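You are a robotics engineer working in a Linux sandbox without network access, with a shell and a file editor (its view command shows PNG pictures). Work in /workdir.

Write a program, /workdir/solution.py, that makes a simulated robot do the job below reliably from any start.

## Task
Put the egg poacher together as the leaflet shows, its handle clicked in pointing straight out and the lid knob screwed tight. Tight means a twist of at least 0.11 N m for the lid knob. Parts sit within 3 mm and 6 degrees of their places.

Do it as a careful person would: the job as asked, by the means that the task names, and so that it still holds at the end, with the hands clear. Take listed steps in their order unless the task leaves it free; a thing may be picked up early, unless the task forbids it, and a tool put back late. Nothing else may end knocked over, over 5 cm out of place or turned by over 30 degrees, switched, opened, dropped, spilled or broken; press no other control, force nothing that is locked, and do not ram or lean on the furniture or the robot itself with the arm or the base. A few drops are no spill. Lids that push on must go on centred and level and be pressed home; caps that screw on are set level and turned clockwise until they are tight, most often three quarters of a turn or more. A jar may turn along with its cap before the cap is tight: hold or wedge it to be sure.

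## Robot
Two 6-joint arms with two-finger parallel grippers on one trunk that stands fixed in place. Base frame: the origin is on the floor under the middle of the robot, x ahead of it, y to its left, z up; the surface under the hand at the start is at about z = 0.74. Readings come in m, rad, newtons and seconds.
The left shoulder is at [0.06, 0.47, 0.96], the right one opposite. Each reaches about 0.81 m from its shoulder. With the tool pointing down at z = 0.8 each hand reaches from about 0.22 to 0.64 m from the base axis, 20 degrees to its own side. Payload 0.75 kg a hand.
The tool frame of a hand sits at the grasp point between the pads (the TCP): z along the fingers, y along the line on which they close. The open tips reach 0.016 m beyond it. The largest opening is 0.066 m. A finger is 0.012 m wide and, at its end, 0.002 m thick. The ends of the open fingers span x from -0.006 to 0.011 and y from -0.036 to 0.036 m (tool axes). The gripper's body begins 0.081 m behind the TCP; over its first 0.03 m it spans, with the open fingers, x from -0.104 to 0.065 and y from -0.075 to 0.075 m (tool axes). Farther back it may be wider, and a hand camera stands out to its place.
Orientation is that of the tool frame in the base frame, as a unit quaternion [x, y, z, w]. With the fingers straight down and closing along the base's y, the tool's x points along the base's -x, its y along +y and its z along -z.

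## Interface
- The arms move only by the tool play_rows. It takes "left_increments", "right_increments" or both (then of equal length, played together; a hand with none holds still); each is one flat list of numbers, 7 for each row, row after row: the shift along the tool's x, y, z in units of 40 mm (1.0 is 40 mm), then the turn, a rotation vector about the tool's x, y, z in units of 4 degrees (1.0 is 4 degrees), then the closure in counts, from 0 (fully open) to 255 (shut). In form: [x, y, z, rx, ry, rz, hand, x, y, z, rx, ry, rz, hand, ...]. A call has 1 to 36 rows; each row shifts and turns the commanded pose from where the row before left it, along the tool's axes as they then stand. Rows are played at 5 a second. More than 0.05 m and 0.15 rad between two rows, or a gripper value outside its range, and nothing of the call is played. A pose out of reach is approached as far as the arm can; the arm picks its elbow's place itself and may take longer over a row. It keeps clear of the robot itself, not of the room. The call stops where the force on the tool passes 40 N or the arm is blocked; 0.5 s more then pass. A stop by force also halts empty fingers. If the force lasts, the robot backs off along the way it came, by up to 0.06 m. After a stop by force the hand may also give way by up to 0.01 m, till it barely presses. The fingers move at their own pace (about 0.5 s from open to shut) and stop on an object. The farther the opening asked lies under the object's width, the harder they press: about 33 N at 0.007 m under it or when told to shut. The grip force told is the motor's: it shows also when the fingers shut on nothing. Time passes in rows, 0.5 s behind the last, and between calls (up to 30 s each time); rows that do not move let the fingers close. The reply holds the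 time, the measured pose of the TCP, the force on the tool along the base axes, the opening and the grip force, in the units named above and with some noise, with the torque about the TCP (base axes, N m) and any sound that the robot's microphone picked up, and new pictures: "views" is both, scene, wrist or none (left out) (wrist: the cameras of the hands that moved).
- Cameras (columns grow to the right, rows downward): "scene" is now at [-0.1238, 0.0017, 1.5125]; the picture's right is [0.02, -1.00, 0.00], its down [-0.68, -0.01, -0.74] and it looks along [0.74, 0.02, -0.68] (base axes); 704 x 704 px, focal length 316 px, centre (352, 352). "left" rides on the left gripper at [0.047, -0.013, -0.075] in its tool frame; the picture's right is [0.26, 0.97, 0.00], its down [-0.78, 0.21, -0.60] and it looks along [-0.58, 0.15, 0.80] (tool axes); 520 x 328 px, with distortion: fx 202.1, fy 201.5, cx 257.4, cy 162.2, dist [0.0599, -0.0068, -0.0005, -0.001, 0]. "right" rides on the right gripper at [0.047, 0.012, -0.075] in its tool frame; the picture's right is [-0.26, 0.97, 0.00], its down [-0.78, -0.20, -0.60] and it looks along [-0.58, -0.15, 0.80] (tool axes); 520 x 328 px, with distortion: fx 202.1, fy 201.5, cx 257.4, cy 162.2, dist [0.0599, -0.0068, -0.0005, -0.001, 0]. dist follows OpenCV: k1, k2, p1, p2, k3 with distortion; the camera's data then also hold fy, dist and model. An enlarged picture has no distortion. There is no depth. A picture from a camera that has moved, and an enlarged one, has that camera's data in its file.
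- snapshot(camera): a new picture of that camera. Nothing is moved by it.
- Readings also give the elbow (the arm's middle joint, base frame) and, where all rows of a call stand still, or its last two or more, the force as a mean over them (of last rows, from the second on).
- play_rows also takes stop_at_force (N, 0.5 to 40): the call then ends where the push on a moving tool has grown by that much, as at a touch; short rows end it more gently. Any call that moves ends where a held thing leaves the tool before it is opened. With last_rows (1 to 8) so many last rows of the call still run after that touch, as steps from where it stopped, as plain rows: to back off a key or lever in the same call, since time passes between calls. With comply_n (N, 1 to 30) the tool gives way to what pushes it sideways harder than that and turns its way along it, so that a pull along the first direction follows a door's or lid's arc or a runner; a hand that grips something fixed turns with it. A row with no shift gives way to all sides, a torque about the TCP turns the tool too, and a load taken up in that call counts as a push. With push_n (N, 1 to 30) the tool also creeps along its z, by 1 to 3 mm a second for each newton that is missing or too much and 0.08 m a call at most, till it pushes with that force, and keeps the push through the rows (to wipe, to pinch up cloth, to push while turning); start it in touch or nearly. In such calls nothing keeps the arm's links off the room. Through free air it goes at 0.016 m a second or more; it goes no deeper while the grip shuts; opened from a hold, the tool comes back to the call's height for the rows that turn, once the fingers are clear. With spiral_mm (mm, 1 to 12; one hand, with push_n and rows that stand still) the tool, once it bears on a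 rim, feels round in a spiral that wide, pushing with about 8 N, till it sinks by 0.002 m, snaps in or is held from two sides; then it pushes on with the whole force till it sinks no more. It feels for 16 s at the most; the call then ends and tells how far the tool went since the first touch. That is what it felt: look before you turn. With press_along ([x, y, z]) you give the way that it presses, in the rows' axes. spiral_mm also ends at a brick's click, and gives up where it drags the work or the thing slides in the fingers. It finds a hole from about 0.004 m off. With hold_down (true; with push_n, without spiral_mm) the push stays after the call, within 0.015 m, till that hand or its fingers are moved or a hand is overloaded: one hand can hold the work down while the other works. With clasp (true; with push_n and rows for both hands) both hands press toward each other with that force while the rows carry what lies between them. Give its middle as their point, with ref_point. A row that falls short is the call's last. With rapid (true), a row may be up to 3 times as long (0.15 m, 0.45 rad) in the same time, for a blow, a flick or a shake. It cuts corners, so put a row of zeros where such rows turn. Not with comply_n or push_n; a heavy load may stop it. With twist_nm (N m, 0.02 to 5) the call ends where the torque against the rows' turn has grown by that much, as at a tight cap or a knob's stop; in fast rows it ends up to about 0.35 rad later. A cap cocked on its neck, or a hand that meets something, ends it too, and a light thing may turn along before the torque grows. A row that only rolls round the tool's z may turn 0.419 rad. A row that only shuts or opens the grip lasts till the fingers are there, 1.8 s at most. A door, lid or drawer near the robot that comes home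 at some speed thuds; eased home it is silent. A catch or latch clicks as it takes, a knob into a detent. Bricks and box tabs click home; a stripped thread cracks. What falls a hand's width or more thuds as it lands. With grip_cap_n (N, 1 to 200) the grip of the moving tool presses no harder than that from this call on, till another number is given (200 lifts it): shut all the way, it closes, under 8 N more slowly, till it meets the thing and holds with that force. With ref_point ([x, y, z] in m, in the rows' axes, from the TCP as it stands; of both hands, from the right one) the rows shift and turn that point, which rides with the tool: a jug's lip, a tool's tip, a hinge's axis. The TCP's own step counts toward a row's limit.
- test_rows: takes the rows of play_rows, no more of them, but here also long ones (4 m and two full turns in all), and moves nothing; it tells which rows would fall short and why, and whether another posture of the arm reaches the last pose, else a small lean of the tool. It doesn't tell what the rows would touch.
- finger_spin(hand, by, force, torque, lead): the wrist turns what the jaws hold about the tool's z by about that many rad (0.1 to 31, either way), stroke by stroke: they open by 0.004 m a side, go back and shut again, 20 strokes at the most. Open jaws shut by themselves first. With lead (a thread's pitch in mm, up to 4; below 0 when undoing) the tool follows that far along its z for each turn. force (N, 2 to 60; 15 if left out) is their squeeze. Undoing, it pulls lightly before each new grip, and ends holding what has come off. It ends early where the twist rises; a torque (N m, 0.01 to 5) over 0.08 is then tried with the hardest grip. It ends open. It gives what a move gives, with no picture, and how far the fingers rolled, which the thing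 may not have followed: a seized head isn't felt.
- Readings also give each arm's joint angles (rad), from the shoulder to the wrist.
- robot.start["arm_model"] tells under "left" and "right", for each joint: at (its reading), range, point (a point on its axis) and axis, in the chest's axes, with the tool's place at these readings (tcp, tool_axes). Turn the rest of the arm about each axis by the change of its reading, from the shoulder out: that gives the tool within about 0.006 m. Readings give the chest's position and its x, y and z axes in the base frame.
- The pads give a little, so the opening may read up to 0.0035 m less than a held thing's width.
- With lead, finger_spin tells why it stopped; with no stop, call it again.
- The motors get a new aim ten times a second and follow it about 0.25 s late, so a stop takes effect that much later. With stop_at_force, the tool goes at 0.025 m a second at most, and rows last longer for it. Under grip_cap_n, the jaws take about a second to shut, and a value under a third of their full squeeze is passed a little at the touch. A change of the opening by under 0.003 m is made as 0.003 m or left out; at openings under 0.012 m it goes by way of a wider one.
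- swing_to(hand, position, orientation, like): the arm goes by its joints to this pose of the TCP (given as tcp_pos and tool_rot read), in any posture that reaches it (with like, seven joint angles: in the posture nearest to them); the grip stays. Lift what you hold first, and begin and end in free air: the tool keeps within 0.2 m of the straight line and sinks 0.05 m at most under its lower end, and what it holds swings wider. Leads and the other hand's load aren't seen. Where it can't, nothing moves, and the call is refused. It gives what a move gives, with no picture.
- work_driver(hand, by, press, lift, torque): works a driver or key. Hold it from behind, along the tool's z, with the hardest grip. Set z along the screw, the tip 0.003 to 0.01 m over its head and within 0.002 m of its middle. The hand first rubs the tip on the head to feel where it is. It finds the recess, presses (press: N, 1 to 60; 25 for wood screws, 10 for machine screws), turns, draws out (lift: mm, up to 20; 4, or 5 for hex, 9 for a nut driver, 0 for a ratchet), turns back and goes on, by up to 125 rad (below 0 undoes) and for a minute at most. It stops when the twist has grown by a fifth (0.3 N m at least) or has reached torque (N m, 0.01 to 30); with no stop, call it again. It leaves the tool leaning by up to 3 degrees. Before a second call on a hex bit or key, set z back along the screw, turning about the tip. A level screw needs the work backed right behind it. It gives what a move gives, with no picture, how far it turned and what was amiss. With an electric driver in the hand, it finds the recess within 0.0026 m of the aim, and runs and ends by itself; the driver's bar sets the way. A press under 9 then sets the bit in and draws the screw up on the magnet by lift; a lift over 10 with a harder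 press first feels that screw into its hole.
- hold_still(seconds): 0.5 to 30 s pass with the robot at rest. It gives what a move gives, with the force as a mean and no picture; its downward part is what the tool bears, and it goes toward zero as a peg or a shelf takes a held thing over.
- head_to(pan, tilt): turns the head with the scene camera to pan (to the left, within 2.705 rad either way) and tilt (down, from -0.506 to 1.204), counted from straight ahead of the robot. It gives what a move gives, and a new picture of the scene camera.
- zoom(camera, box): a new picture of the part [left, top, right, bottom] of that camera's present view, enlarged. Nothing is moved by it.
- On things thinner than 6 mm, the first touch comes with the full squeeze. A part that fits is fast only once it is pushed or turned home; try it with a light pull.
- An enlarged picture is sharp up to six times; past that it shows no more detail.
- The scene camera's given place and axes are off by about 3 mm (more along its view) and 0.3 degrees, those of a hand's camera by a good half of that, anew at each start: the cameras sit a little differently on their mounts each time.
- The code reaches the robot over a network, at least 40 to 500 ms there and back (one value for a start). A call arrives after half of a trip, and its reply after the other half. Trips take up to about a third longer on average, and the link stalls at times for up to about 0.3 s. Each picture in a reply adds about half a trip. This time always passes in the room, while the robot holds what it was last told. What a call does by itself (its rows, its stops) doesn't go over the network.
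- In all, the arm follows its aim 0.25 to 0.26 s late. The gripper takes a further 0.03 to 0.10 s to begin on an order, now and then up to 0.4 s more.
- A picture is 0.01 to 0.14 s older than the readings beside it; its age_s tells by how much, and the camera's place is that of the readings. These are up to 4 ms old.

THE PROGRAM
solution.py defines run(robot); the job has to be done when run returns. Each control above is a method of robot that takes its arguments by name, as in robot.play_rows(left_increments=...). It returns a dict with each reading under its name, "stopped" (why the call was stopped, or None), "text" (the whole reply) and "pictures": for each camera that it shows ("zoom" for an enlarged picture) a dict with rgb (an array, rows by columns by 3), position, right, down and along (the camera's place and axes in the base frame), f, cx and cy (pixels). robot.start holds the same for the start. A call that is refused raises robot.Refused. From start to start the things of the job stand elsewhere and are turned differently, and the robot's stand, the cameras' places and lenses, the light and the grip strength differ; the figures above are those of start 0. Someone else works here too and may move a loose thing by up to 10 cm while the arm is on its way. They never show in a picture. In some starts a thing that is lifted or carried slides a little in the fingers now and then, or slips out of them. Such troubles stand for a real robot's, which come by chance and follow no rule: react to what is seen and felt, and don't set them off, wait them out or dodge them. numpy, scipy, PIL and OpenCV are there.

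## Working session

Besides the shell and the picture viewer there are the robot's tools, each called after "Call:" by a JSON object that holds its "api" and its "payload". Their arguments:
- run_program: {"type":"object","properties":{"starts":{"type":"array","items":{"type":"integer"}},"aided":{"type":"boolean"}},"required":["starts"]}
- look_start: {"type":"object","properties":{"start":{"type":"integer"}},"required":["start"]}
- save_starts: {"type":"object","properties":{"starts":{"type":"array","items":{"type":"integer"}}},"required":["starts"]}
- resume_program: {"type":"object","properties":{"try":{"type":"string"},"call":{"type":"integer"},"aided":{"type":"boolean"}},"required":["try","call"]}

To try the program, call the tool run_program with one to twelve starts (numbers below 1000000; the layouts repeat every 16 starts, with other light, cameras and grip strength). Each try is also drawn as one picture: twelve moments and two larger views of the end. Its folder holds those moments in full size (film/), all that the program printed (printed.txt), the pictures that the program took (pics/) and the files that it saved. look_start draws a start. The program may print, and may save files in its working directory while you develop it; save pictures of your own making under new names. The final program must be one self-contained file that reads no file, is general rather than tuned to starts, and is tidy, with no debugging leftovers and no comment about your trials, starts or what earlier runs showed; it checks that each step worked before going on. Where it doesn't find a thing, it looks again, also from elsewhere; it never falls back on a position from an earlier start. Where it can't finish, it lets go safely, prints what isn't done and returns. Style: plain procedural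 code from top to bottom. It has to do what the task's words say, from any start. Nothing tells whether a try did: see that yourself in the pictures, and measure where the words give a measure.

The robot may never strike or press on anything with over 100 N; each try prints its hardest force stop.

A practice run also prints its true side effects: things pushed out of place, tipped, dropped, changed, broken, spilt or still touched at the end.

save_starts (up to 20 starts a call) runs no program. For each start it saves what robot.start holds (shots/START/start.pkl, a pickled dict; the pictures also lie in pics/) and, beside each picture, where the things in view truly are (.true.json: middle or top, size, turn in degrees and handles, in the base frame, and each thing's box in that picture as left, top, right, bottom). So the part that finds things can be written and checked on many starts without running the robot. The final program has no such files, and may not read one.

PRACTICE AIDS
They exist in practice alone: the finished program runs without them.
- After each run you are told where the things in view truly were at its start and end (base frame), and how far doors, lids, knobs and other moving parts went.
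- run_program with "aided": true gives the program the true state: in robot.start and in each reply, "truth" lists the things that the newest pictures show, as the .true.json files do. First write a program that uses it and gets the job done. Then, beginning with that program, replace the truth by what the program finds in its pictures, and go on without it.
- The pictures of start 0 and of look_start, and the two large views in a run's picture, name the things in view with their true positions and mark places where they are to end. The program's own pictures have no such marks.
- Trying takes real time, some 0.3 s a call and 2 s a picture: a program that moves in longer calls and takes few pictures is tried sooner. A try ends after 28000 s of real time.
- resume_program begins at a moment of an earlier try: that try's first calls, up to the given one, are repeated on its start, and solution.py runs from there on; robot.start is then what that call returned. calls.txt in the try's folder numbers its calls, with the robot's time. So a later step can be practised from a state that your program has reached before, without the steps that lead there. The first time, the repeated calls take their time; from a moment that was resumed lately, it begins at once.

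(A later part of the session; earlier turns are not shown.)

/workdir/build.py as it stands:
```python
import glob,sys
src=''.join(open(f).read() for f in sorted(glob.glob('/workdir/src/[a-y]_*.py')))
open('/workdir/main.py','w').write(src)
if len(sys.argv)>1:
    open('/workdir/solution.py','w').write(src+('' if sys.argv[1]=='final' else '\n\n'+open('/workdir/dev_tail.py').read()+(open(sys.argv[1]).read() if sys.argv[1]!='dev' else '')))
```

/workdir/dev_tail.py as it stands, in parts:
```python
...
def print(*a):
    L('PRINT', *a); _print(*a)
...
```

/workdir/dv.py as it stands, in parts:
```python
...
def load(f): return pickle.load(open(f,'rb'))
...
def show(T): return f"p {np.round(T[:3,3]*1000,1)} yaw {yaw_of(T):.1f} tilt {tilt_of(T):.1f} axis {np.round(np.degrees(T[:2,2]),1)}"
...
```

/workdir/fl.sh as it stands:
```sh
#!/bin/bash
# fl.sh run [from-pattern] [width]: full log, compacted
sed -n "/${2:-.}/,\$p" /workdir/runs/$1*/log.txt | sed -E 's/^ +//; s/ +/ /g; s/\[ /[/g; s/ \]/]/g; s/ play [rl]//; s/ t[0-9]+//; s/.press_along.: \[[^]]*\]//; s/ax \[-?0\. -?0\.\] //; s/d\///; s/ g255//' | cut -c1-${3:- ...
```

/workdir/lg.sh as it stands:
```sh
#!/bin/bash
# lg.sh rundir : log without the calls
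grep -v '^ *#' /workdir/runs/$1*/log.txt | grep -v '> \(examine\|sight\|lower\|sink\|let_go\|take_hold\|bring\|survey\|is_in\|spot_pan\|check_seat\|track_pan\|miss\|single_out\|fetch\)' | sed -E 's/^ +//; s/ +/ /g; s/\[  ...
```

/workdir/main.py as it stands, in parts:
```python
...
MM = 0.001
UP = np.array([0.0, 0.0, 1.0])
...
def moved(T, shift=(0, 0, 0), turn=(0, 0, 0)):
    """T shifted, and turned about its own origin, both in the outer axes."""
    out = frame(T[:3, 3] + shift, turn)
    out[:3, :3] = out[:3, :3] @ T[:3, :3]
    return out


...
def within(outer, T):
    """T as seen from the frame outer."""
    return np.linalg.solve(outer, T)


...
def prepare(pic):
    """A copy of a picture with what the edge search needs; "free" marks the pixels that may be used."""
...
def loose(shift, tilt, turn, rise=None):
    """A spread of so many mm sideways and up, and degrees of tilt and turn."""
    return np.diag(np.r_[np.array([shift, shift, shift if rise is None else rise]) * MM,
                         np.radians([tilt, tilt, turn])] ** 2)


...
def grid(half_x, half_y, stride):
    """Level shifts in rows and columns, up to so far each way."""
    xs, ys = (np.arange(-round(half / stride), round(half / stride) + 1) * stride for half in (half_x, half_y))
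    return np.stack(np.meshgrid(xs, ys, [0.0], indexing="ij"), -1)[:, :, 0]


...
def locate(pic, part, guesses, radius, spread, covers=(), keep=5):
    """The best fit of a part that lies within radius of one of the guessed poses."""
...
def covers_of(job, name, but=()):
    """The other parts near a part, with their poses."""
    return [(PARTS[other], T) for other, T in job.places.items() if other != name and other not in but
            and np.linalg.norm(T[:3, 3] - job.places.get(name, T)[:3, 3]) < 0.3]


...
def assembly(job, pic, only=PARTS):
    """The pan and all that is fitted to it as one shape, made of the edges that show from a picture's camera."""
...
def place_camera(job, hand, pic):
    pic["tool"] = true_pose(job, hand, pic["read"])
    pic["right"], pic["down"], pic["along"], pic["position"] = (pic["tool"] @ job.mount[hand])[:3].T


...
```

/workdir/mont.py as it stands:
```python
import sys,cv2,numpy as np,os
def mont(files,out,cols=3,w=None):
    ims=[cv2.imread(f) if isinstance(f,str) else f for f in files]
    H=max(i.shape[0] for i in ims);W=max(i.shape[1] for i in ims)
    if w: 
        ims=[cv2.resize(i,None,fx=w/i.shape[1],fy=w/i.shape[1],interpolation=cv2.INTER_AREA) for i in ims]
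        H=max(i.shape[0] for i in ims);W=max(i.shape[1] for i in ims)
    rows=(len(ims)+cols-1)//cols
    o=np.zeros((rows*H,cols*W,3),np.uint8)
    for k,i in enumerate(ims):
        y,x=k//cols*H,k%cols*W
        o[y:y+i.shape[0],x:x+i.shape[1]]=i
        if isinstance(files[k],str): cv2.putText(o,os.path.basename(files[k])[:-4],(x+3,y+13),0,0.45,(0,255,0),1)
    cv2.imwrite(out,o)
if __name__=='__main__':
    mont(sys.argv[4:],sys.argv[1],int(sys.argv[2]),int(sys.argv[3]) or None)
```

```bash
cd /workdir; python3 mont.py /tmp/m.png 3 520 runs/025_start12/d/026_see_pan.jpg runs/025_start12/d/027_see_pan.jpg runs/025_start12/d/032_load_handle.jpg runs/025_start0/d/018_see_handle.jpg runs/025_start0/d/020_see_handle.jpg runs/025_start0/d/027_load_handle.jpg; ./fl.sh 025_start0 "018_see_handle" 150 | head -16; ./fl.sh 025_start0 "026_see_handle" 150 | head -24
```

```text
018_see_handle score 0.78 [422.9 -318.4 760.3] yaw -88.9 moved [-0.3 -0.2 1.7] [0. 0. 0.6] lean [2.7 -1.6]
#52 n4 d[0. 0. 0.] g106 -> [426.8 -313.6 838.6] yaw 89.8 ax [-2.6 -2.7] F[2.3 1.2 2.3] M[-0.1 0.15 0.] op 39.0 
> lower right [422.9 -316.4 794.3] yaw 0.0 
#53 n3 d[-0.5 -1.2 -12.] g106 -> [426.4 -314.5 826.9] yaw 89.9 ax [-2.4 -2.5] F[-1. -0.9 1.2] M[0.07 -0.14 -0.03] op 39.0 
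#54 n3 d[-1. -0.8 -9.8] g106 -> [425.8 -315.4 818.3] yaw 90.0 ax [-2.3 -2.2] F[0. 0.1 2.8] M[-0.02 0.14 0.] op 39.0 
#55 n2 d[-1. -0.2 -7.2] g106 -> [425.8 -315.8 815.5] yaw 90.0 ax [-2.2 -2.2] F[-3.6 -2.1 12.5] M[0.01 -0.08 -0.05] op 38.4 
#56 n2 d[-1.2 0.1 -6.4] g106 -> [426.5 -315.8 814.8] yaw 89.8 ax [-2.6 -2.4] F[-7.8 -4.3 27.4] M[0.04 -0.37 -0.06] op 37.3 
short [3.6 0.6 20.5]
#57 n4 d[2.4 2. 24.] g106 -> [419.5 -317.7 817.7] yaw 90.0 ax [0.2 -1.2] F[0.2 -0.1 -4.] M[0.07 -0.11 -0.04] op 39.0 
#58 n4 d[7.9 3.2 21.5] g106 -> [427. -313.9 837.5] yaw 90.3 ax [-1.6 -2.3] F[1.3 0.5 -4.5] M[0.1 -0.14 -0.03] op 39.0 
> sight right handle
019_see_handle score 0.72 [422.7 -318.5 760.5] yaw -88.7 moved [-0.2 -0.1 0.2] [0. 0. 0.2] lean [2.7 -1.6]
> lower right [422.7 -316.5 794.5] yaw 0.0 
#60 n3 d[-0.6 -1. -12.] g106 -> [431.6 -312.1 836.7] yaw 90.3 ax [-3.3 -2.8] F[1.6 1. 1.3] M[-0.05 0.18 -0.03] op 39.0 
#61 n3 d[-5.2 -2.9 -11.9] g106 -> [427.6 -314.8 825.9] yaw 90.3 ax [-2.7 -2.1] F[0.1 -0.3 0.8] M[0.04 -0.07 0.01] op 39.0 
#62 n3 d[-2.4 -0.6 -9.4] g106 -> [424.3 -315.2 816.5] yaw 90.4 ax [-2.2 -2.4] F[-1.4 -0.2 1.8] M[0.08 -0.16 -0.04] op 39.0 
026_see_handle score 0.56 [424.8 -329.9 762.8] yaw -90.8 moved [-0.7 -3. 3.3] [0. 0. -0.2] lean [2.6 -1.2]
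#89 n4 d[0. 0. 0.] g106 -> [427.6 -342.3 832.6] yaw 88.9 ax [-3.1 -31.1] F[0. -0.6 2.9] M[0.02 0.13 0.13] op 38.7 
> lower right [424.8 -333.5 797.5] yaw 89.2 ax [0.4 30.] 
#90 n3 d[-0.1 8.2 -10.6] g106 -> [427.3 -335.1 821.8] yaw 88.8 ax [-3. -31.] F[-1. 0.4 2.3] M[0.02 0.16 0.19] op 38.7 
#91 n2 d[-0.5 1.6 -7.3] g106 -> [428. -333.4 815.] yaw 88.9 ax [-3.1 -30.9] F[-0.3 -0.5 2.4] M[0.03 0.12 0.1] op 38.7 
#92 n2 d[-1.6 0.1 -5.3] g106 -> [427.3 -332.6 810.] yaw 89.0 ax [-3.2 -31.] F[0.8 -0.5 3.2] M[0.05 0.15 0.11] op 38.7 
#93 n2 d[-1.2 -0.6 -3.7] g106 -> [426.3 -332.9 806.5] yaw 89.0 ax [-3.2 -31.] F[1.5 -0.3 2.8] M[0.03 0.15 0.1] op 38.7 
#94 n2 d[-0.6 -0.4 -2.7] g106 -> [425.1 -332.9 804.] yaw 89.2 ax [-3.1 -30.9] F[1. -0.9 3.3] M[0.07 0.14 0.14] op 38.7 
#95 n2 d[0. -0.4 -2.5] g106 -> [424.8 -332.9 801.4] yaw 89.2 ax [-3.2 -31.] F[1.3 0.8 2.] M[0.07 0.09 0.12] op 38.7 
#96 n2 d[-0. -0.4 -2.5] g106 -> [423.2 -333.3 797.1] yaw 89.2 ax [-2.6 -31.1] F[-2.3 0.1 2.] M[-0.12 -0.16 -0.02] op 38.7 
short [-1.6 0.2 -0.4]
#97 n4 d[0. 0. 0.] -> [423.5 -333.4 797.1] yaw 89.4 ax [-2.7 -31.3] F[-2.2 0.4 2.8] M[-0.24 -0.15 -0.04] op 21.6 
#98 n5 d[5. 0.5 34.9] -> [421.1 -334.3 820.9] yaw 89.0 ax [-1.2 -31.2] F[0.2 1.3 -4.8] M[0. -0.11 -0.11] op 21.6 
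#99 n5 d[-2.7 0.5 36.1] -> [423.7 -334.4 859.8] yaw 89.2 ax [-3.4 -31.4] F[4.7 0.5 -4.2] M[0.02 -0.12 -0.13] op 21.6 
> sight_load right
027_load_handle score 0.63 grasp changed [9.5 1.2 -8.4] [-0.2 27.5 -0.4]
#101 n9 d[118.7 -39.3 14.9] -> [539. -365.6 890.9] yaw 91.2 ax [-2. -58.] F[-7.5 0.3 1.2] M[-0.11 -0.07 -0.05] op 21.6 
> spot_pan 0.0060
028_spot_pan score 0.72 0.72 [0.1 -0. -0.]
> sight_load right
029_load_handle score 0.61 grasp changed [-0.3 0.1 -0.] [-0.2 -0.4 0.2]
> lower right [534.3 -366.9 824.1] yaw 89.4 ax [0.3 57.1] 
#104 n3 d[1.5 -1.9 -12.] -> [539.8 -365.9 879.8] yaw 91.1 ax [-1.9 -58.2] F[-6.1 0.7 1.6] M[0.05 0.1 0.16] op 21.6 
#105 n3 d[-0.3 -1.6 -12.] -> [542.5 -368.5 870.7] yaw 90.7 ax [-2.6 -57.7] F[-0.1 0. 1.5] M[0.08 0.11 0.17] op 21.6 
```

View /tmp/m.png

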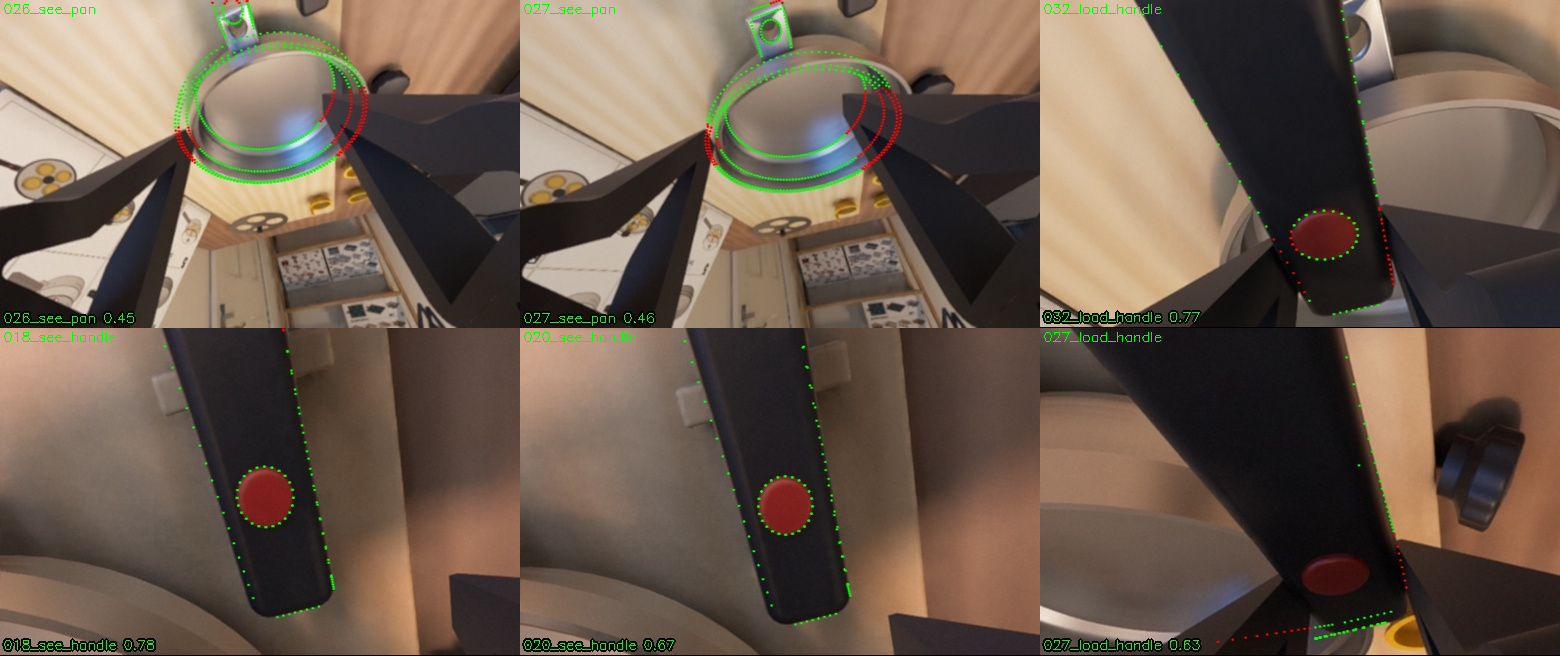

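```bash
cd /workdir; ./fl.sh 025_start3 "> put_on lid" 200 | grep -v "^>\|^single" | head -32; ./lg.sh 025_start3 | grep -B12 -A3 "missed"
```

```text
#538 n21 d[148.7 391.2 -84.2] g0 -> [392.2 -209. 946.1] yaw 12.1 ax [-18.5 -4.5] F[-3.3 -3.8 -0.2] M[-0.01 0.09 0.] op 66.0 
103_see_pan score 0.64 [451.3 -182.8 750.5] yaw -92.6 moved [5.4 6.3 0.3] [0. 0. -0.6] lean [0.5 -1.7]
#540 n4 d[0.6 8. -26.] g0 -> [395.6 -198. 924.9] yaw 11.9 ax [-19.7 -5.9] F[1.2 0.8 2.3] M[-0.1 0.12 -0.04] op 66.0 
104_see_pan score 0.63 [451.6 -183.2 750.6] yaw -92.6 moved [0.3 -0.4 0.1] [0. 0. -0.] lean [0.3 -1.7]
#542 n22 d[229.1 -328.6 -78.] g0 -> [659.7 -500.2 862.8] yaw -0.3 ax [-14.7 -4.7] F[-11.1 1.1 -0.4] M[0. -0.12 -0.03] op 66.0 
105_see_lid score 0.80 [685. -490.4 749.3] yaw 0.6 ax [5.3 -3.3] moved [10.6 6.2 0.5] [0.5 0.4 0.] lean [0.2 -1.8]
#544 n6 d[27.5 3.9 -15.2] g0 -> [687. -498.2 847.] yaw -0.5 ax [-15.2 -5.1] F[-12.8 0.5 0.4] M[0.02 -0.13 -0.02] op 66.0 
106_see_lid score 0.86 [685.3 -490.2 749.3] yaw 0.4 ax [4.9 -3.4] moved [0.3 0.3 -0.] [0. -0.3 -0.2] lean [0.3 -1.8]
#546 n4 d[0. 0. 0.] g85 -> [687. -498.2 846.9] yaw -0.5 ax [-15.1 -5.1] F[-12.3 0.3 -0.2] M[0.01 -0.14 0.] op 44.0 
#547 n3 d[5.1 2.7 -11.8] g85 -> [691.2 -494.3 835.7] yaw -0.5 ax [-15.1 -5.2] F[-11.6 -0.1 0.8] M[0.04 0.16 0.01] op 44.0 
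#548 n3 d[1. -0.5 -8.4] g85 -> [694.7 -495.4 829.1] yaw -1.0 ax [-16.1 -5.] F[2.1 -0.7 2.] M[0.02 0.13 0.01] op 44.0 
#549 n2 d[-2.7 0.8 -6.4] g85 -> [691.8 -495. 822.9] yaw -0.8 ax [-15.4 -4.9] F[3.3 -0.9 1.4] M[0. 0.17 0.] op 44.0 
#550 n2 d[-0.2 0.7 -4.6] g85 -> [692.1 -494.1 820.4] yaw -0.7 ax [-15.8 -4.9] F[-0.8 0.6 2.5] M[-0.02 0.13 0.02] op 44.0 
#551 n2 d[-0.6 0. -3.8] g85 -> [692.6 -494.2 817.] yaw -0.8 ax [-15.8 -4.9] F[0. 0.1 2.] M[0. 0.2 0.04] op 44.0 
#552 n2 d[-1. 0.2 -2.8] g85 -> [690.3 -494.2 811.] yaw -0.8 ax [-15.4 -4.9] F[2.2 0.4 1.4] M[-0.04 0.15 0.03] op 44.0 
#553 n2 d[0.3 0.4 -2.5] g85 -> [690.2 -493.3 809.4] yaw -0.8 ax [-15.5 -4.9] F[2.8 -0.7 1.4] M[0.01 0.16 0.03] op 44.0 
#554 n2 d[0.3 -0.1 -2.5] g85 -> [689.9 -493.3 808.3] yaw -0.8 ax [-15.4 -4.9] F[-7.3 0.2 4.3] M[-0.05 0.14 0.01] op 44.0 
short [-0.8 0.3 0.6]
#555 n4 d[0. 0. 0.] -> [690.2 -493.3 808.5] yaw -0.8 ax [-15.5 -4.9] F[-9. 0.3 5.2] M[0.11 0.14 0.03] op 27.2 
#556 n5 d[4.8 -0.3 34.9] -> [690.2 -493.2 827.8] yaw -0.9 ax [-14.2 -4.9] F[-10.7 1.9 -3.9] M[0. -0.19 -0.01] op 27.2 
#557 n6 d[-1.9 -0.3 40.8] -> [680.8 -490.7 828.] yaw -0.7 ax [-11.7 -5.6] F[28. -1.1 -12.2] M[0. -0.17 0.02] op 27.2 
#558 n6 d[6.8 -2.4 40.3] -> [678.5 -490.8 824.8] yaw -0.7 ax [-11.3 -5.4] F[-8.7 0.2 -2.9] M[-0.04 -0.17 -0.02] op 27.2 stopped in row 2 (right hand): the force on the tool passed its limit at 40 N (t
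PRINT Mishap: the right hand was stopped: stopped in row 2 (right hand): the force on the tool passed its limit at 40 N (the readings are from after the stop); the commanded pose is now the measured o
#559 n7 d[2. -0.3 50.] -> [673.6 -490.7 849.7] yaw -0.7 ax [-9. -5.8] F[3.5 -0.1 -7.8] M[0.03 -0.18 0.01] op 27.2 stops so far: 1, the hardest at 40 N
#560 n4 d[3.9 0.1 25.3] -> [680. -492.2 880.4] yaw -0.6 ax [-12. -5.2] F[10.3 -0.5 -5.3] M[0.02 -0.03 -0.02] op 27.2 stops so far: 1, the hardest at 40 N
107_load_lid score 0.81 grasp changed [-0. -0.4 0.1] [-0.1 -0.5 0.2]
#562 n14 d[-30.2 0.2 -16.1] -> [648.4 -491.6 868.5] yaw -0.3 ax [-19.8 -1.5] F[12.9 -0.5 -6.1] M[0.08 0.14 0.01] op 27.2 stops so far: 1, the hardest at 40 N
108_load_lid score 0.79 grasp changed [0. -0. -0.1] [0. -0. -0.]
#564 n3 d[-0.7 0. -12.] -> [648. -492.5 862.1] yaw -0.9 ax [-20.4 -1.3] F[9.3 -0.5 -4.6] M[0.04 0.2 0.02] op 27.2 stops so far: 1, the hardest at 40 N
#565 n3 d[-1. 0.8 -12.] -> [649.3 -491.2 860.8] yaw -0.6 ax [-21. -1.1] F[0.6 0.1 -2.] M[-0.03 -0.02 0.01] op 27.2 stops so far: 1, the hardest at 40 N
#566 n3 d[-2.4 -0.3 -12.] -> [648.2 -491.5 853.7] yaw -0.6 ax [-20.7 -1.2] F[0.2 -0.4 -0.3] M[0.09 0.13 0.04] op 27.2 stops so far: 1, the hardest at 40 N
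#567 n3 d[-2.1 -0. -10.2] -> [646. -491.2 842.9] yaw -0.6 ax [-19.7 -1.3] F[-1. 0. -1.2] M[0.03 0.06 0.02] op 27.2 stops so far: 1, the hardest at 40 N
single insert 0.87 [0.1 -0. -0.1 -0.]
064_sits_cup4 score 0.90 True [-0.3 -0.6 -0.1 -0.3 0.3 1.4]
065_sits_cup3 score 0.90 True [-0.1 -0.7 -0. 0. 0.2 2.4]
066_exam_cup2 score 0.90 [293.5 -5.1 737.7] yaw 2.4 ax [0.2 0.2] 0.90
> put_on cup 2
single insert 0.83 [-0. 0.1 0. 0.1]
067_see_insert score 0.81 [452. -181.3 793.1] yaw -2.9 moved [6.9 8.8 1.2] [0. 0. -0.7] lean [0.5 -1.5]
single insert 0.80 [0. -0. 0. 0.]
068_see_insert score 0.78 [451.9 -181.7 793.2] yaw -2.9 moved [-0. -0.4 0.1] [0. 0. -0.1] lean [0.4 -1.5]
069_see_cup2 score 0.86 [298.1 2.1 736.9] yaw 1.8 moved [4.7 7.1 -0.8] [0. 0. -0.5] lean [0.4 -1.5]
070_see_cup2 score 0.82 [297.8 2.2 736.9] yaw 2.2 moved [-0.3 0.1 -0.] [0. 0. 0.3] lean [0.3 -1.5]
short [0.9 -1.3 -2.9]
PRINT Mishap: the right hand has missed the cup 2
> clear_hands
STATE 391 real 634s
single pan 0.76 [-0.9 -0.7 0. -0.]
```

```bash
cd /workdir; ./lg.sh 025_start11 150 | grep -v "^single" | sed -n '1,/put_on handle/p' | head -75
```

```text
STATE 1 real 2s
001_exam_pan score 0.69 [588.8 -25.7 754.] yaw -89.8 0.69
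002_exam_insert score 0.91 [630.3 299.9 752.9] yaw 102.4 ax [-0.1 -0.1] 0.91
003_exam_lid score 0.86 [639.4 -446.2 750.9] yaw -1.0 ax [4.1 -5.5] 0.87
004_exam_handle score 0.81 [430. -272.8 753.9] yaw -89.8 ax [-0.6 -0.3] 0.80
005_exam_cup1 score 0.88 [338.1 98.7 739.6] yaw -48.1 ax [-0.1 0.] 0.88
006_exam_cup2 score 0.84 [384.1 243.4 746.7] yaw -61.1 ax [-28.1 -0.2] 0.84
007_exam_cup3 score 0.85 [431.3 -87.5 750.4] yaw -146.5 ax [-0.1 -0.] 0.85
008_exam_cup4 score 0.93 [336.7 -100.1 739.1] yaw -13.0 ax [-0.2 -0.1] 0.93
009_exam_knob score 0.85 [341.1 -253.6 741.6] yaw 8.2 ax [-0.4 0.5] 0.85
> shift cup 3 
010_see_cup3 score 0.85 [426.8 -84.8 754.5] yaw -150.3 moved [-4.5 2.7 4.1] [0. 0. -3.7] lean [0.4 -1.9]
011_see_cup3 score 0.77 [427.2 -86.7 755.1] yaw -150.1 moved [0.4 -1.9 0.6] [0. 0. 0.2] lean [1. -3.4]
short [-0.7 -1. -2.1]
012_load_cup3 score 0.83 grasp changed [-0.1 -0. 0.] [0.1 -0.2 -0.1]
> set_down right [306. -12. 740.] yaw -165.0 ax [0. 0.]
013_load_cup3 score 0.83 grasp changed [0. 0.1 -0.] [-0.1 0. 0.1]
short [-0.1 0. 0.6]
STATE 47 real 99s
014_exam_pan score 0.68 [588.7 -25.7 754.1] yaw -89.8 0.69
015_exam_cup3 score 0.90 [310.8 -13.7 739.4] yaw -164.2 ax [-0.1 0.] 0.90
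> draw_pan [488.7 -157.7 754.1] yaw -89.8 ax [0. 0.]
016_see_pan score 0.64 [592.1 -28.8 758.8] yaw -89.7 moved [3.4 -3.1 4.7] [0. 0. 0.1] lean [1.1 -3.8]
017_see_pan score 0.67 [591.3 -28.5 759.3] yaw -89.7 moved [-0.8 0.3 0.5] [0. 0. -0.] lean [1.2 -3.7]
short [-1.3 -0.2 0.9]
STATE 73 real 165s
018_exam_pan score 0.74 [481.4 -154.9 752.3] yaw -86.8 0.74
> click_in_handle
> put_on handle
```

```bash
cd /workdir; ./fl.sh 025_start3 "070_see_cup2" 150 | grep -v "^>\|^single" | head -18; ./lg.sh 025_start11 150 | grep -v "^single" | grep -B8 -A8 -m1 "get down to the cup"; ./lg.sh 025_start11 150 | grep "shift\|put_on\|Mishap\|draw_pan\|^pan"
```

```text
070_see_cup2 score 0.82 [297.8 2.2 736.9] yaw 2.2 moved [-0.3 0.1 -0.] [0. 0. 0.3] lean [0.3 -1.5]
#378 n4 d[0. 0. 0.] g181 -> [327.6 10.5 822.] yaw 91.8 ax [0.8 -1.1] F[-1.5 -2.1 0.9] M[-0.13 0. 0.05] op 19.2 
#379 n3 d[0.3 -0.5 -11.6] g181 -> [327.7 12.6 813.8] yaw 91.7 ax [0.9 -1.4] F[-0.3 0.3 1.9] M[-0.16 0.06 0.05] op 19.2 
#380 n3 d[-0.1 -2.9 -9.1] g181 -> [327.2 9.8 804.6] yaw 91.5 ax [1.1 -1.1] F[0.6 0.7 1.7] M[-0.15 0.05 0.03] op 19.2 
#381 n2 d[0.1 -1. -6.4] g181 -> [327. 7.9 798.2] yaw 91.5 ax [1.2 -1.] F[-0.8 0.3 3.3] M[-0.07 -0.01 -0.01] op 19.2 
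#382 n2 d[-0.1 0.1 -4.4] g181 -> [326.8 7. 792.] yaw 91.5 ax [1.5 -0.6] F[-1.3 -2. 2.7] M[-0.13 0.04 0.01] op 19.2 
#383 n2 d[-0. 0.5 -2.6] g181 -> [327.3 7.9 790.7] yaw 91.5 ax [1.3 -1.] F[-0.9 -0.5 2.1] M[-0.06 0.08 -0.01] op 19.2 
#384 n2 d[-0.4 -0.2 -2.5] g181 -> [327.8 8.5 789.5] yaw 91.5 ax [1.2 -1.2] F[0.6 1.8 2.5] M[-0.1 0.08 -0.03] op 19.2 
#385 n2 d[-0.8 -0.7 -2.5] g181 -> [327.9 8.2 788.3] yaw 91.5 ax [1.1 -1.1] F[0.6 0.6 1.6] M[-0.12 0.08 0.01] op 19.2 
#386 n2 d[-1. -0.6 -2.5] g181 -> [327.1 7.1 785.1] yaw 91.5 ax [1.2 -1.2] F[0.9 0.6 2.1] M[-0.14 0.08 -0.04] op 19.2 
#387 n2 d[-0.5 -0.1 -2.5] g181 -> [327.3 5.9 780.5] yaw 91.5 ax [1.1 -0.8] F[-2. -2.2 3.1] M[-0.08 0.12 0.] op 19.2 
short [0.9 -1.3 -2.9]
#388 n4 d[0. 0. 0.] -> [328.1 6.7 779.8] yaw 91.5 ax [0.9 -1.] F[1.6 2.2 2.9] M[-0.11 0.13 -0.01] op 7.0 
PRINT Mishap: the right hand has missed the cup 2
#389 n2 d[-0. 0. 5.] -> [327.7 5.8 779.7] yaw 91.5 ax [0.9 -0.9] F[2.7 3.3 0.5] M[0.12 -0.1 0.01] op 7.0 
#390 n4 d[0. 0. 0.] g166 -> [327.3 5.1 779.7] yaw 91.5 ax [1.1 -0.6] F[-3.8 -3.7 -0.7] M[0.14 -0.03 -0.02] op 23.0 
#391 n10 d[4.4 7.7 69.6] g166 -> [326.1 7.3 834.3] yaw 91.6 ax [2.1 0.7] F[1.6 2. -3.5] M[0.17 -0.07 -0.01] op 23.0 
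STATE 391 real 634s
> shift cup 4
094_see_cup4 score 0.86 [356.5 -103.8 741.1] yaw -5.8 moved [-5.4 1.8 2.1] [0. 0. -0.7] lean [1.4 -3.9]
095_see_cup4 score 0.76 [357. -103.9 741.3] yaw -5.8 moved [0.5 -0.1 0.2] [0. 0. 0.] lean [1.4 -4.]
short [0.9 6.6 40.1]
096_see_cup4 score 0.77 [357.2 -103.7 741.4] yaw -6.6 moved [0.1 0.2 0.1] [0. 0. -0.8] lean [1.3 -4.]
short [3.1 8.6 39.8]
097_see_cup4 score 0.71 [356.8 -103.2 741.7] yaw -6.7 moved [-0.4 0.5 0.3] [0. 0. -0.1] lean [1.5 -3.8]
short [4.8 6.4 40.4]
PRINT Mishap: the right hand does not get down to the cup 4
> clear_hands
STATE 511 real 1071s
pan [485.1 -149.7 752.3] yaw -91.7 0.78 
098_sits_cup3 score 0.90 True [0.2 -0.1 -0. 0.1 -0.1 3.2]
099_sits_cup1 score 0.85 True [-0.1 -0.2 -0. 0. -0. 2.]
100_sits_cup2 score 0.90 True [-0.4 0.1 -0. 0. 0.1 1.5]
101_exam_cup4 score 0.92 [362.1 -105.6 738.7] yaw -5.1 ax [-0.2 -0.] 0.92
> shift cup 4
> shift cup 3 
> draw_pan [488.7 -157.7 754.1] yaw -89.8 ax [0. 0.]
> put_on handle
pan [481.2 -153.5 752.3] yaw -85.5 0.71 
> shift insert
> shift cup 1 
pan [481.2 -153.5 752.3] yaw -85.5 0.71 
> shift insert
pan [481.2 -153.5 752.3] yaw -85.5 0.71 
> put_on insert
pan [481.2 -153.5 752.3] yaw -85.5 0.78 
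> put_on cup 3
pan [481.1 -153.6 752.3] yaw -85.4 0.79 
> put_on cup 1
pan [481.1 -153.6 752.3] yaw -85.5 0.80 
> put_on cup 4
PRINT Mishap: the right hand was stopped: stopped in row 5 (right hand): the held thing left the tool; the commanded pose is now the measured one
pan [481.1 -153.6 752.3] yaw -85.5 0.79 
> shift cup 2
pan [481.1 -153.6 752.3] yaw -85.5 0.79 
> put_on cup 2
pan [478.1 -155.7 752.3] yaw -85.4 0.79 
> shift cup 4
PRINT Mishap: the right hand does not get down to the cup 4
pan [485.1 -149.7 752.3] yaw -91.7 0.78 
> shift cup 4
PRINT Mishap: the right hand does not get down to the cup 4
pan [489.6 -152.6 752.3] yaw -93.0 0.78 
> put_on cup 4
PRINT Mishap: the right hand does not get down to the cup 4
pan [494.7 -154.6 752.4] yaw -94.9 0.78 
> put_on cup 4
PRINT Mishap: the right hand does not get down to the cup 4
pan [495.1 -155.6 752.4] yaw -94.2 0.77 
> put_on cup 4
pan [496. -155.5 752.4] yaw -94.5 0.78 
> put_on lid
pan [495.7 -155.6 752.4] yaw -94.4 0.70 
> put_on knob
pan [499.7 -149.9 752.4] yaw -95.9 0.72 
```

```bash
cd /workdir; for d in runs/02[2-5]_start*; do n=$(grep -c "Mishap" $d/log.txt); echo "$d: $(grep -h "Mishap\|> put_on\|> shift\|> draw_pan" $d/log.txt | grep -B1 "left the tool\|does not show" | sed -E 's/^ +//; s/PRINT Mishap: //; s/the commanded.*//' | cut -c1-90 | tr '\n' '|')"; done; grep -h "Mishap" runs/02[45]_start*/log.txt | sed -E 's/^ +//; s/row [0-9]+//; s/cup [0-9]/cup/' | cut -c1-110 | sort | uniq -c | sort -rn; grep -h "grasp changed" runs/02[45]*/log.txt | python3 -c "
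import sys,re,numpy as np
for l in sys.stdin:
    a,b=[np.array(x.split(),float) for x in re.findall(r'\[(.*?)\]',l)]
    if np.abs(a).max()>3.5 or np.abs(b).max()>7: print(re.sub(' +',' ',l.strip()))
"
```

```text
runs/022_start1: 
runs/022_start2: > put_on lid|the right hand was stopped: stopped in row 7 (right hand): the held thing left the tool; |> put_on lid|the right hand was stopped: stopped in row 5 (right hand): the held thing left the tool; |
runs/022_start3: > shift insert|the left hand was stopped: stopped in row 7 (left hand): the held thing left the tool; |
runs/022_start4: 
runs/023_start5: 
runs/023_start6: 
runs/024_start1: > put_on cup 1|the right hand was stopped: stopped in row 6 (right hand): the held thing left the tool; |
runs/024_start10: > shift insert|the left hand was stopped: stopped in row 4 (left hand): the held thing left the tool; |
runs/024_start4: 
runs/024_start5: > put_on handle|the right hand was stopped: stopped in row 5 (right hand): the held thing left the tool; |> put_on handle|the right hand was stopped: stopped in row 7 (right hand): the held thing left the tool; |
runs/024_start6: 
runs/024_start7: 
runs/024_start8: 
runs/024_start9: > put_on cup 3|the cup 3 does not show in the right hand|
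runs/025_start0: 
runs/025_start11: > put_on cup 4|the right hand was stopped: stopped in row 5 (right hand): the held thing left the tool; |
runs/025_start12: 
runs/025_start13: 
runs/025_start14: 
runs/025_start15: 
runs/025_start2: 
runs/025_start3: 
runs/025_start7: 
runs/025_start9: 
     14 PRINT Mishap: the pan has been moved
     11 PRINT Mishap: the pan is not to be seen
      4 PRINT Mishap: the right hand was stopped: stopped in  (right hand): the held thing left the tool; the commande
      4 PRINT Mishap: the right hand does not get down to the cup
      3 PRINT Mishap: the right hand was stopped: stopped in  (right hand): the force on the tool passed its limit at 
      3 PRINT Mishap: the insert does not go into its seat
      2 PRINT Mishap: the right hand does not get down to the handle
      2 PRINT Mishap: the handle does not go into its seat
      1 PRINT Mishap: the right hand has missed the cup
      1 PRINT Mishap: the left hand was stopped: stopped in  (left hand): the held thing left the tool; the commanded 
      1 PRINT Mishap: the knob is not where it was
      1 PRINT Mishap: the insert is not where it was
      1 PRINT Mishap: the handle does not click in
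      1 PRINT Mishap: the cup does not show in the right hand
d/072_load_cup2 score 0.88 grasp changed [ 3.6 0.3 -0.4] [-0.2 0.7 -0.7]
d/083_load_cup2 score 0.78 grasp changed [ 0.9 -0.3 4.8] [0.4 1.9 0.1]
d/021_load_handle score 0.75 grasp changed [ 8.6 -0.1 -6.7] [-0.3 28.3 0.6]
d/029_load_handle score 0.68 grasp changed [ 4.2 0.6 -2.4] [-0.4 25.2 0.2]
d/033_load_handle score 0.57 grasp changed [-6.3 -1.7 9. ] [ 0. -22.1 -0.2]
d/036_load_handle score 0.76 grasp changed [ 3.5 0.8 -5.2] [0.2 0.6 0.2]
d/065_load_insert score 0.87 grasp changed [2.1 0.3 5.5] [-0. 0.2 0.9]
d/034_load_insert score 0.57 grasp changed [1. 0. 3.8] [ 0.2 -0.1 1.6]
d/049_load_cup1 score 0.36 grasp changed [-14.7 -2.2 -6. ] [ -0. -25.1 0.5]
d/052_load_cup1 score 0.39 grasp changed [-7.7 2.9 -6.6] [-0. -9.9 0.1]
d/054_load_cup1 score 0.80 grasp changed [ 3.6 -0.7 9.8] [-0.1 19.7 0.3]
d/063_load_cup2 score 0.78 grasp changed [-0.4 0.2 5.9] [-0.1 -0.6 0.4]
d/096_load_cup2 score 0.76 grasp changed [ 0.5 -0. 5.7] [-0.1 0.8 0.1]
d/140_load_cup3 score 0.79 grasp changed [ 0.2 -0.1 6.3] [-0.2 0.4 -0.1]
d/116_load_lid score 0.78 grasp changed [-4.7 -0.2 2.2] [-0.1 -7. 0.3]
d/057_load_handle score 0.73 grasp changed [ 4. 0.2 -3. ] [-0.1 3.5 0.2]
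d/079_load_cup4 score 0.83 grasp changed [-3.7 0. -0.3] [ 0. 0. -0.]
d/126_load_cup1 score 0.78 grasp changed [ 0.1 -0.6 3.8] [-0. 0.7 -0. ]
d/078_load_cup1 score 0.81 grasp changed [ 0.6 -0.2 6.3] [ 0.2 1.4 -0.5]
d/098_load_lid score 0.65 grasp changed [-8.6 -0.5 1.5] [ 0.1 -10.3 -0.1]
d/041_load_insert score 0.51 grasp changed [-2.3 -0.6 1.4] [ 0.4 -10.2 -0.1]
d/047_load_insert score 0.58 grasp changed [-3.5 0.1 -1.6] [-0.1 -9.4 -1.6]
d/053_load_insert score 0.53 grasp changed [-1.9 -1.1 0.4] [ 0.3 -9. 1.3]
d/107_load_cup1 score 0.86 grasp changed [ 8.2 0. -0.1] [0.1 0.6 0.7]
d/139_load_lid score 0.65 grasp changed [-4.6 -0.2 2. ] [-0.4 -4.3 -0.3]
d/166_load_lid score 0.69 grasp changed [-4.7 -0.5 -0.2] [ 0.3 -3.7 0.3]
d/027_load_handle score 0.63 grasp changed [ 9.5 1.2 -8.4] [-0.2 27.5 -0.4]
d/033_load_handle score 0.65 grasp changed [-10.5 -0.7 12. ] [ 0. -27.8 -0. ]
d/037_load_handle score 0.72 grasp changed [-10.5 -0.1 0.5] [ -0. -19.5 -0.3]
d/055_load_cup3 score 0.71 grasp changed [1.2 0.8 6.3] [-0.2 2. 0.3]
d/085_load_cup2 score 0.56 grasp changed [-9.8 -0.1 -4. ] [-0.1 -9.7 0.1]
d/087_load_cup2 score 0.67 grasp changed [4.5 0. 4. ] [-0. 10.2 -0.1]
d/059_load_handle score 0.55 grasp changed [-6.5 1.9 6.9] [ 0. -8.3 0.1]
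d/120_load_cup3 score 0.82 grasp changed [ 3.8 1.4 -4.1] [-0.1 6.4 0. ]
d/097_load_cup3 score 0.63 grasp changed [-0.3 0. -3.8] [ 0.3 -0.9 -0. ]
d/099_load_cup3 score 0.86 grasp changed [0.3 0. 3.6] [-0.3 0.9 0.3]
d/054_load_insert score 0.56 grasp changed [4. 0.8 4.3] [0.4 0. 1. ]
d/091_load_cup1 score 0.71 grasp changed [0.9 0. 4. ] [-0. 0.5 -0.1]
d/063_load_cup2 score 0.71 grasp changed [0. 0.2 6.8] [-0.1 0.1 -0. ]
d/056_load_insert score 0.90 grasp changed [3.8 0.2 4.9] [-0.1 -0.8 0.1]
d/079_load_cup2 score 0.82 grasp changed [0.9 0. 6.5] [ 0. 1.7 -0.1]
d/118_load_lid score 0.78 grasp changed [-0.5 -0.3 4.5] [ 0.1 -0.1 -0.1]
d/032_load_cup2 score 0.46 grasp changed [-13.6 0.5 -4.4] [ 0.1 -14.2 -0.3]
d/033_load_cup2 score 0.79 grasp changed [ 5.9 -0.1 4.5] [ 0.1 13.9 -0. ]
d/091_load_cup4 score 0.42 grasp changed [-15.1 0.3 -5.7] [ -0. -19.8 -0.1]
d/093_load_cup4 score 0.74 grasp changed [ 8.5 -0.2 5.3] [-0.2 20.1 0. ]
```

```bash
cd /workdir; for r in 022_start2 022_start3 024_start1 024_start10 024_start5 024_start9 025_start11; do echo == $r; ./fl.sh $r "." 150 | grep -v "^>\|^single\|sits_\|^pan\|STATE" | grep -B1 -A7 "PRINT.*\(left the tool\|does not show\)" | grep "exam\|left the\|stopped in" | cut -c1-110; done
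```

```text
== 022_start2
#597 n7 d[-8.5 -0.3 55.3] -> [590.3 -441.8 851.6] yaw 13.9 ax [1.1 -2.1] F[2.6 0.4 0.5] M[0.05 0.15 -0.01] op 
PRINT Mishap: the right hand was stopped: stopped in row 7 (right hand): the held thing left the tool; the com
113_exam_lid score 0.86 [588.9 -439.1 751.9] yaw -0.8 ax [-0.2 0.1] 0.86
#625 n16 d[-103.2 276. 65.6] -> [560.5 -390.6 919.9] yaw 16.1 ax [-0.7 -1.8] F[2.9 0.7 2.] M[-0.08 0.1 0.04] o
PRINT Mishap: the right hand was stopped: stopped in row 5 (right hand): the held thing left the tool; the com
123_exam_lid score 0.85 [571. -443.7 752.] yaw -0.3 ax [-0.2 0.] 0.85
== 022_start3
#178 n7 d[-8. 3. 55.2] -> [640.2 236.8 818.9] yaw -37.8 ax [-15.4 8.8] F[-1.1 1.2 -0.4] M[-0.04 -0.04 0.04] op
PRINT Mishap: the left hand was stopped: stopped in row 7 (left hand): the held thing left the tool; the comma
037_exam_insert score 0.89 [636.2 230.7 748.8] yaw -5.6 ax [0.1 0.1] 0.89
== 024_start1
#314 n14 d[167. -93.1 66.6] -> [405.7 -7.2 903.] yaw 54.8 ax [-5.1 -8.8] F[2.8 2.1 0.4] M[0.03 0.03 0.03] op 0
PRINT Mishap: the right hand was stopped: stopped in row 6 (right hand): the held thing left the tool; the com
060_exam_cup1 score 0.89 [358.6 44.8 737.] yaw 103.2 ax [0.1 0.1] 0.89
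#268 n4 d[2.7 -0.3 21.6] -> [628. 267.4 843.3] yaw -28.8 ax [-9.6 13.1] F[6. -1.3 1.3] M[0.14 0.13 -0.02] op 0
PRINT Mishap: the left hand was stopped: stopped in row 4 (left hand): the held thing left the tool; the comma
052_exam_insert score 0.89 [619.3 261. 750.3] yaw 85.9 ax [0.2 0.2] 0.89
== 024_start10
#268 n4 d[2.7 -0.3 21.6] -> [628. 267.4 843.3] yaw -28.8 ax [-9.6 13.1] F[6. -1.3 1.3] M[0.14 0.13 -0.02] op 0
PRINT Mishap: the left hand was stopped: stopped in row 4 (left hand): the held thing left the tool; the comma
052_exam_insert score 0.89 [619.3 261. 750.3] yaw 85.9 ax [0.2 0.2] 0.89
== 024_start5
#99 n7 d[-9.3 -0.9 55.1] -> [466.6 -419.5 828.9] yaw 89.7 ax [0.4 -1.1] F[2.3 0.6 0.6] M[-0.01 0.17 -0.01] op 
PRINT Mishap: the right hand was stopped: stopped in row 5 (right hand): the held thing left the tool; the com
025_exam_pan score 0.61 [523.9 -287.1 758.4] yaw -89.2 0.61
026_exam_pan score 0.34 [498.8 -279.2 749.] yaw -90.0 0.33
027_exam_pan score 0.62 [524. -287.1 758.2] yaw -89.2 0.62
#128 n7 d[-9.3 -1.3 55.1] -> [455.3 -420.3 837.9] yaw 91.3 ax [0.7 -1.4] F[2.4 0.7 0.4] M[-0.02 0.2 0.01] op 0
PRINT Mishap: the right hand was stopped: stopped in row 7 (right hand): the held thing left the tool; the com
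033_exam_pan score 0.62 [523.8 -287. 758.4] yaw -89.2 0.62
034_exam_pan score 0.33 [505. -280.5 743.3] yaw 159.5 0.34
035_exam_pan score 0.62 [524.1 -287.1 758.2] yaw -89.2 0.62
== 024_start9
077_exam_cup3 score 0.85 [235.3 -0.2 744.] yaw -69.5 ax [-0.2 -0.3] 0.85
== 025_start11
#373 n5 d[-2.7 -3.4 39.4] -> [357.5 -103.2 851.9] yaw 163.4 ax [2.4 -3.5] F[-0.4 0.7 -0.4] M[0.04 -0.09 0.04] 
PRINT Mishap: the right hand was stopped: stopped in row 5 (right hand): the held thing left the tool; the com
072_exam_cup4 score 0.92 [361.9 -105.6 739.] yaw -5.1 ax [-0.2 -0.] 0.92
```

```bash
cd /workdir; python3 build.py; cat > t17.py <<'EOF'
from dv import *
import sys
for f in ['runs/025_start12/d/026_see_pan.pkl','runs/025_start12/d/027_see_pan.pkl']:
    d=load(f); job=SimpleNamespace(**d['job']); job.now=d['now']; pic=prepare(d['pic']); pic['free']=d['pic']['free']; place_camera(job,'right',pic)
    known=job.places['pan']; print(show(known), job.lean, np.degrees(np.sqrt(np.diag(job.lean_spread['right']))))
    part=assembly(job,pic); covers=covers_of(job,'pan')
    for name,leans,ups in [('narrow',np.zeros((1,3)),(-8,-4,0,4,8)),('tall',np.zeros((1,3)),range(-20,21,4)),('wide',np.radians(grid(3.5,3.5,3.5).reshape(-1,3)),(-8,-4,0,4,8)),('wide tall',np.radians(grid(3.5,3.5,3.5).reshape(-1,3)),range(-16,17,4))]:
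        t=time.time()
        guesses=[moved(moved(pic['tool'],turn=l)@within(pic['tool'],known),u*MM*UP) for l in leans for u in ups]
        fit=locate(pic,part,guesses,20*MM,loose(8,3,4,4),covers,16)
        print(name,f'{fit.score:.2f}',show(fit.pose),f'{time.time()-t:.1f}s')
EOF
python3 t17.py; ./lg.sh 025_start12 150 | grep "see_" | sed -n '9,16p'
```

```text
p [ 483.8 -202.4  758.6] yaw -88.5 tilt 0.0 axis [0. 0.] {'left': array([0., 0.]), 'right': array([-0.108,  0.009])} [0.79  0.808]
narrow 0.58 p [ 479.5 -210.8  746.4] yaw -88.1 tilt 3.6 axis [-3.5  0.9] 0.3s
tall 0.58 p [ 479.5 -210.8  746.4] yaw -88.1 tilt 3.6 axis [-3.5  0.9] 0.5s
wide 0.62 p [ 479.9 -210.7  746. ] yaw -87.0 tilt 4.0 axis [-3.9  1. ] 0.7s
wide tall 0.62 p [ 479.9 -210.7  746. ] yaw -87.0 tilt 4.0 axis [-3.9  1. ] 0.9s
p [ 485.6 -220.4  750.5] yaw -87.7 tilt 0.0 axis [0. 0.] {'left': array([0., 0.]), 'right': array([-0.114,  0.005])} [0.585 0.604]
narrow 0.45 p [ 484.2 -204.4  740.8] yaw -88.2 tilt 0.3 axis [-0.   0.3] 0.3s
tall 0.49 p [ 483.4 -200.5  738.1] yaw -88.0 tilt 1.6 axis [-1.6 -0.1] 0.5s
wide 0.58 p [ 478.4 -209.3  744.9] yaw -86.8 tilt 4.3 axis [-4.2  0.8] 0.7s
wide tall 0.58 p [ 478.4 -209.3  744.9] yaw -86.8 tilt 4.3 axis [-4.2  0.8] 0.9s
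026_see_pan score 0.45 [485.6 -220.4 750.5] yaw -87.7 moved [1.8 -18. -8.1] [0. 0. 0.8] lean [-6.5 0.3]
027_see_pan score 0.46 [484.2 -204. 740.7] yaw -88.3 moved [-1.4 16.4 -9.8] [0. 0. -0.7] lean [-6.5 0.4]
028_see_handle score 0.85 [422.3 -321. 756.5] yaw -84.5 moved [-16.7 3.3 4.3] [0. 0. 5.9] lean [-6.5 0.4]
029_see_handle score 0.73 [423.3 -320.4 756.9] yaw -84.0 moved [1. 0.7 0.5] [0. 0. 0.5] lean [-6.5 0.4]
051_see_cup2 score 0.86 [343.1 17.5 739.4] yaw -175.0 moved [-6.5 -15. -6.] [0. 0. -1.8] lean [1.4 -2.5]
052_see_cup2 score 0.82 [342.4 17.1 739.2] yaw -173.3 moved [-0.7 -0.4 -0.2] [0. 0. 1.7] lean [2.1 -2.9]
057_see_handle score 0.64 [517.3 -56. 753.2] yaw 124.6 moved [-10.8 -12.3 -4.5] [0. 0. 0.6] lean [2.1 -2.9]
058_see_handle score 0.50 [515.9 -54.6 755.7] yaw 123.5 moved [-1.4 1.4 2.5] [0. 0. -1.1] lean [2.1 -2.9]
```

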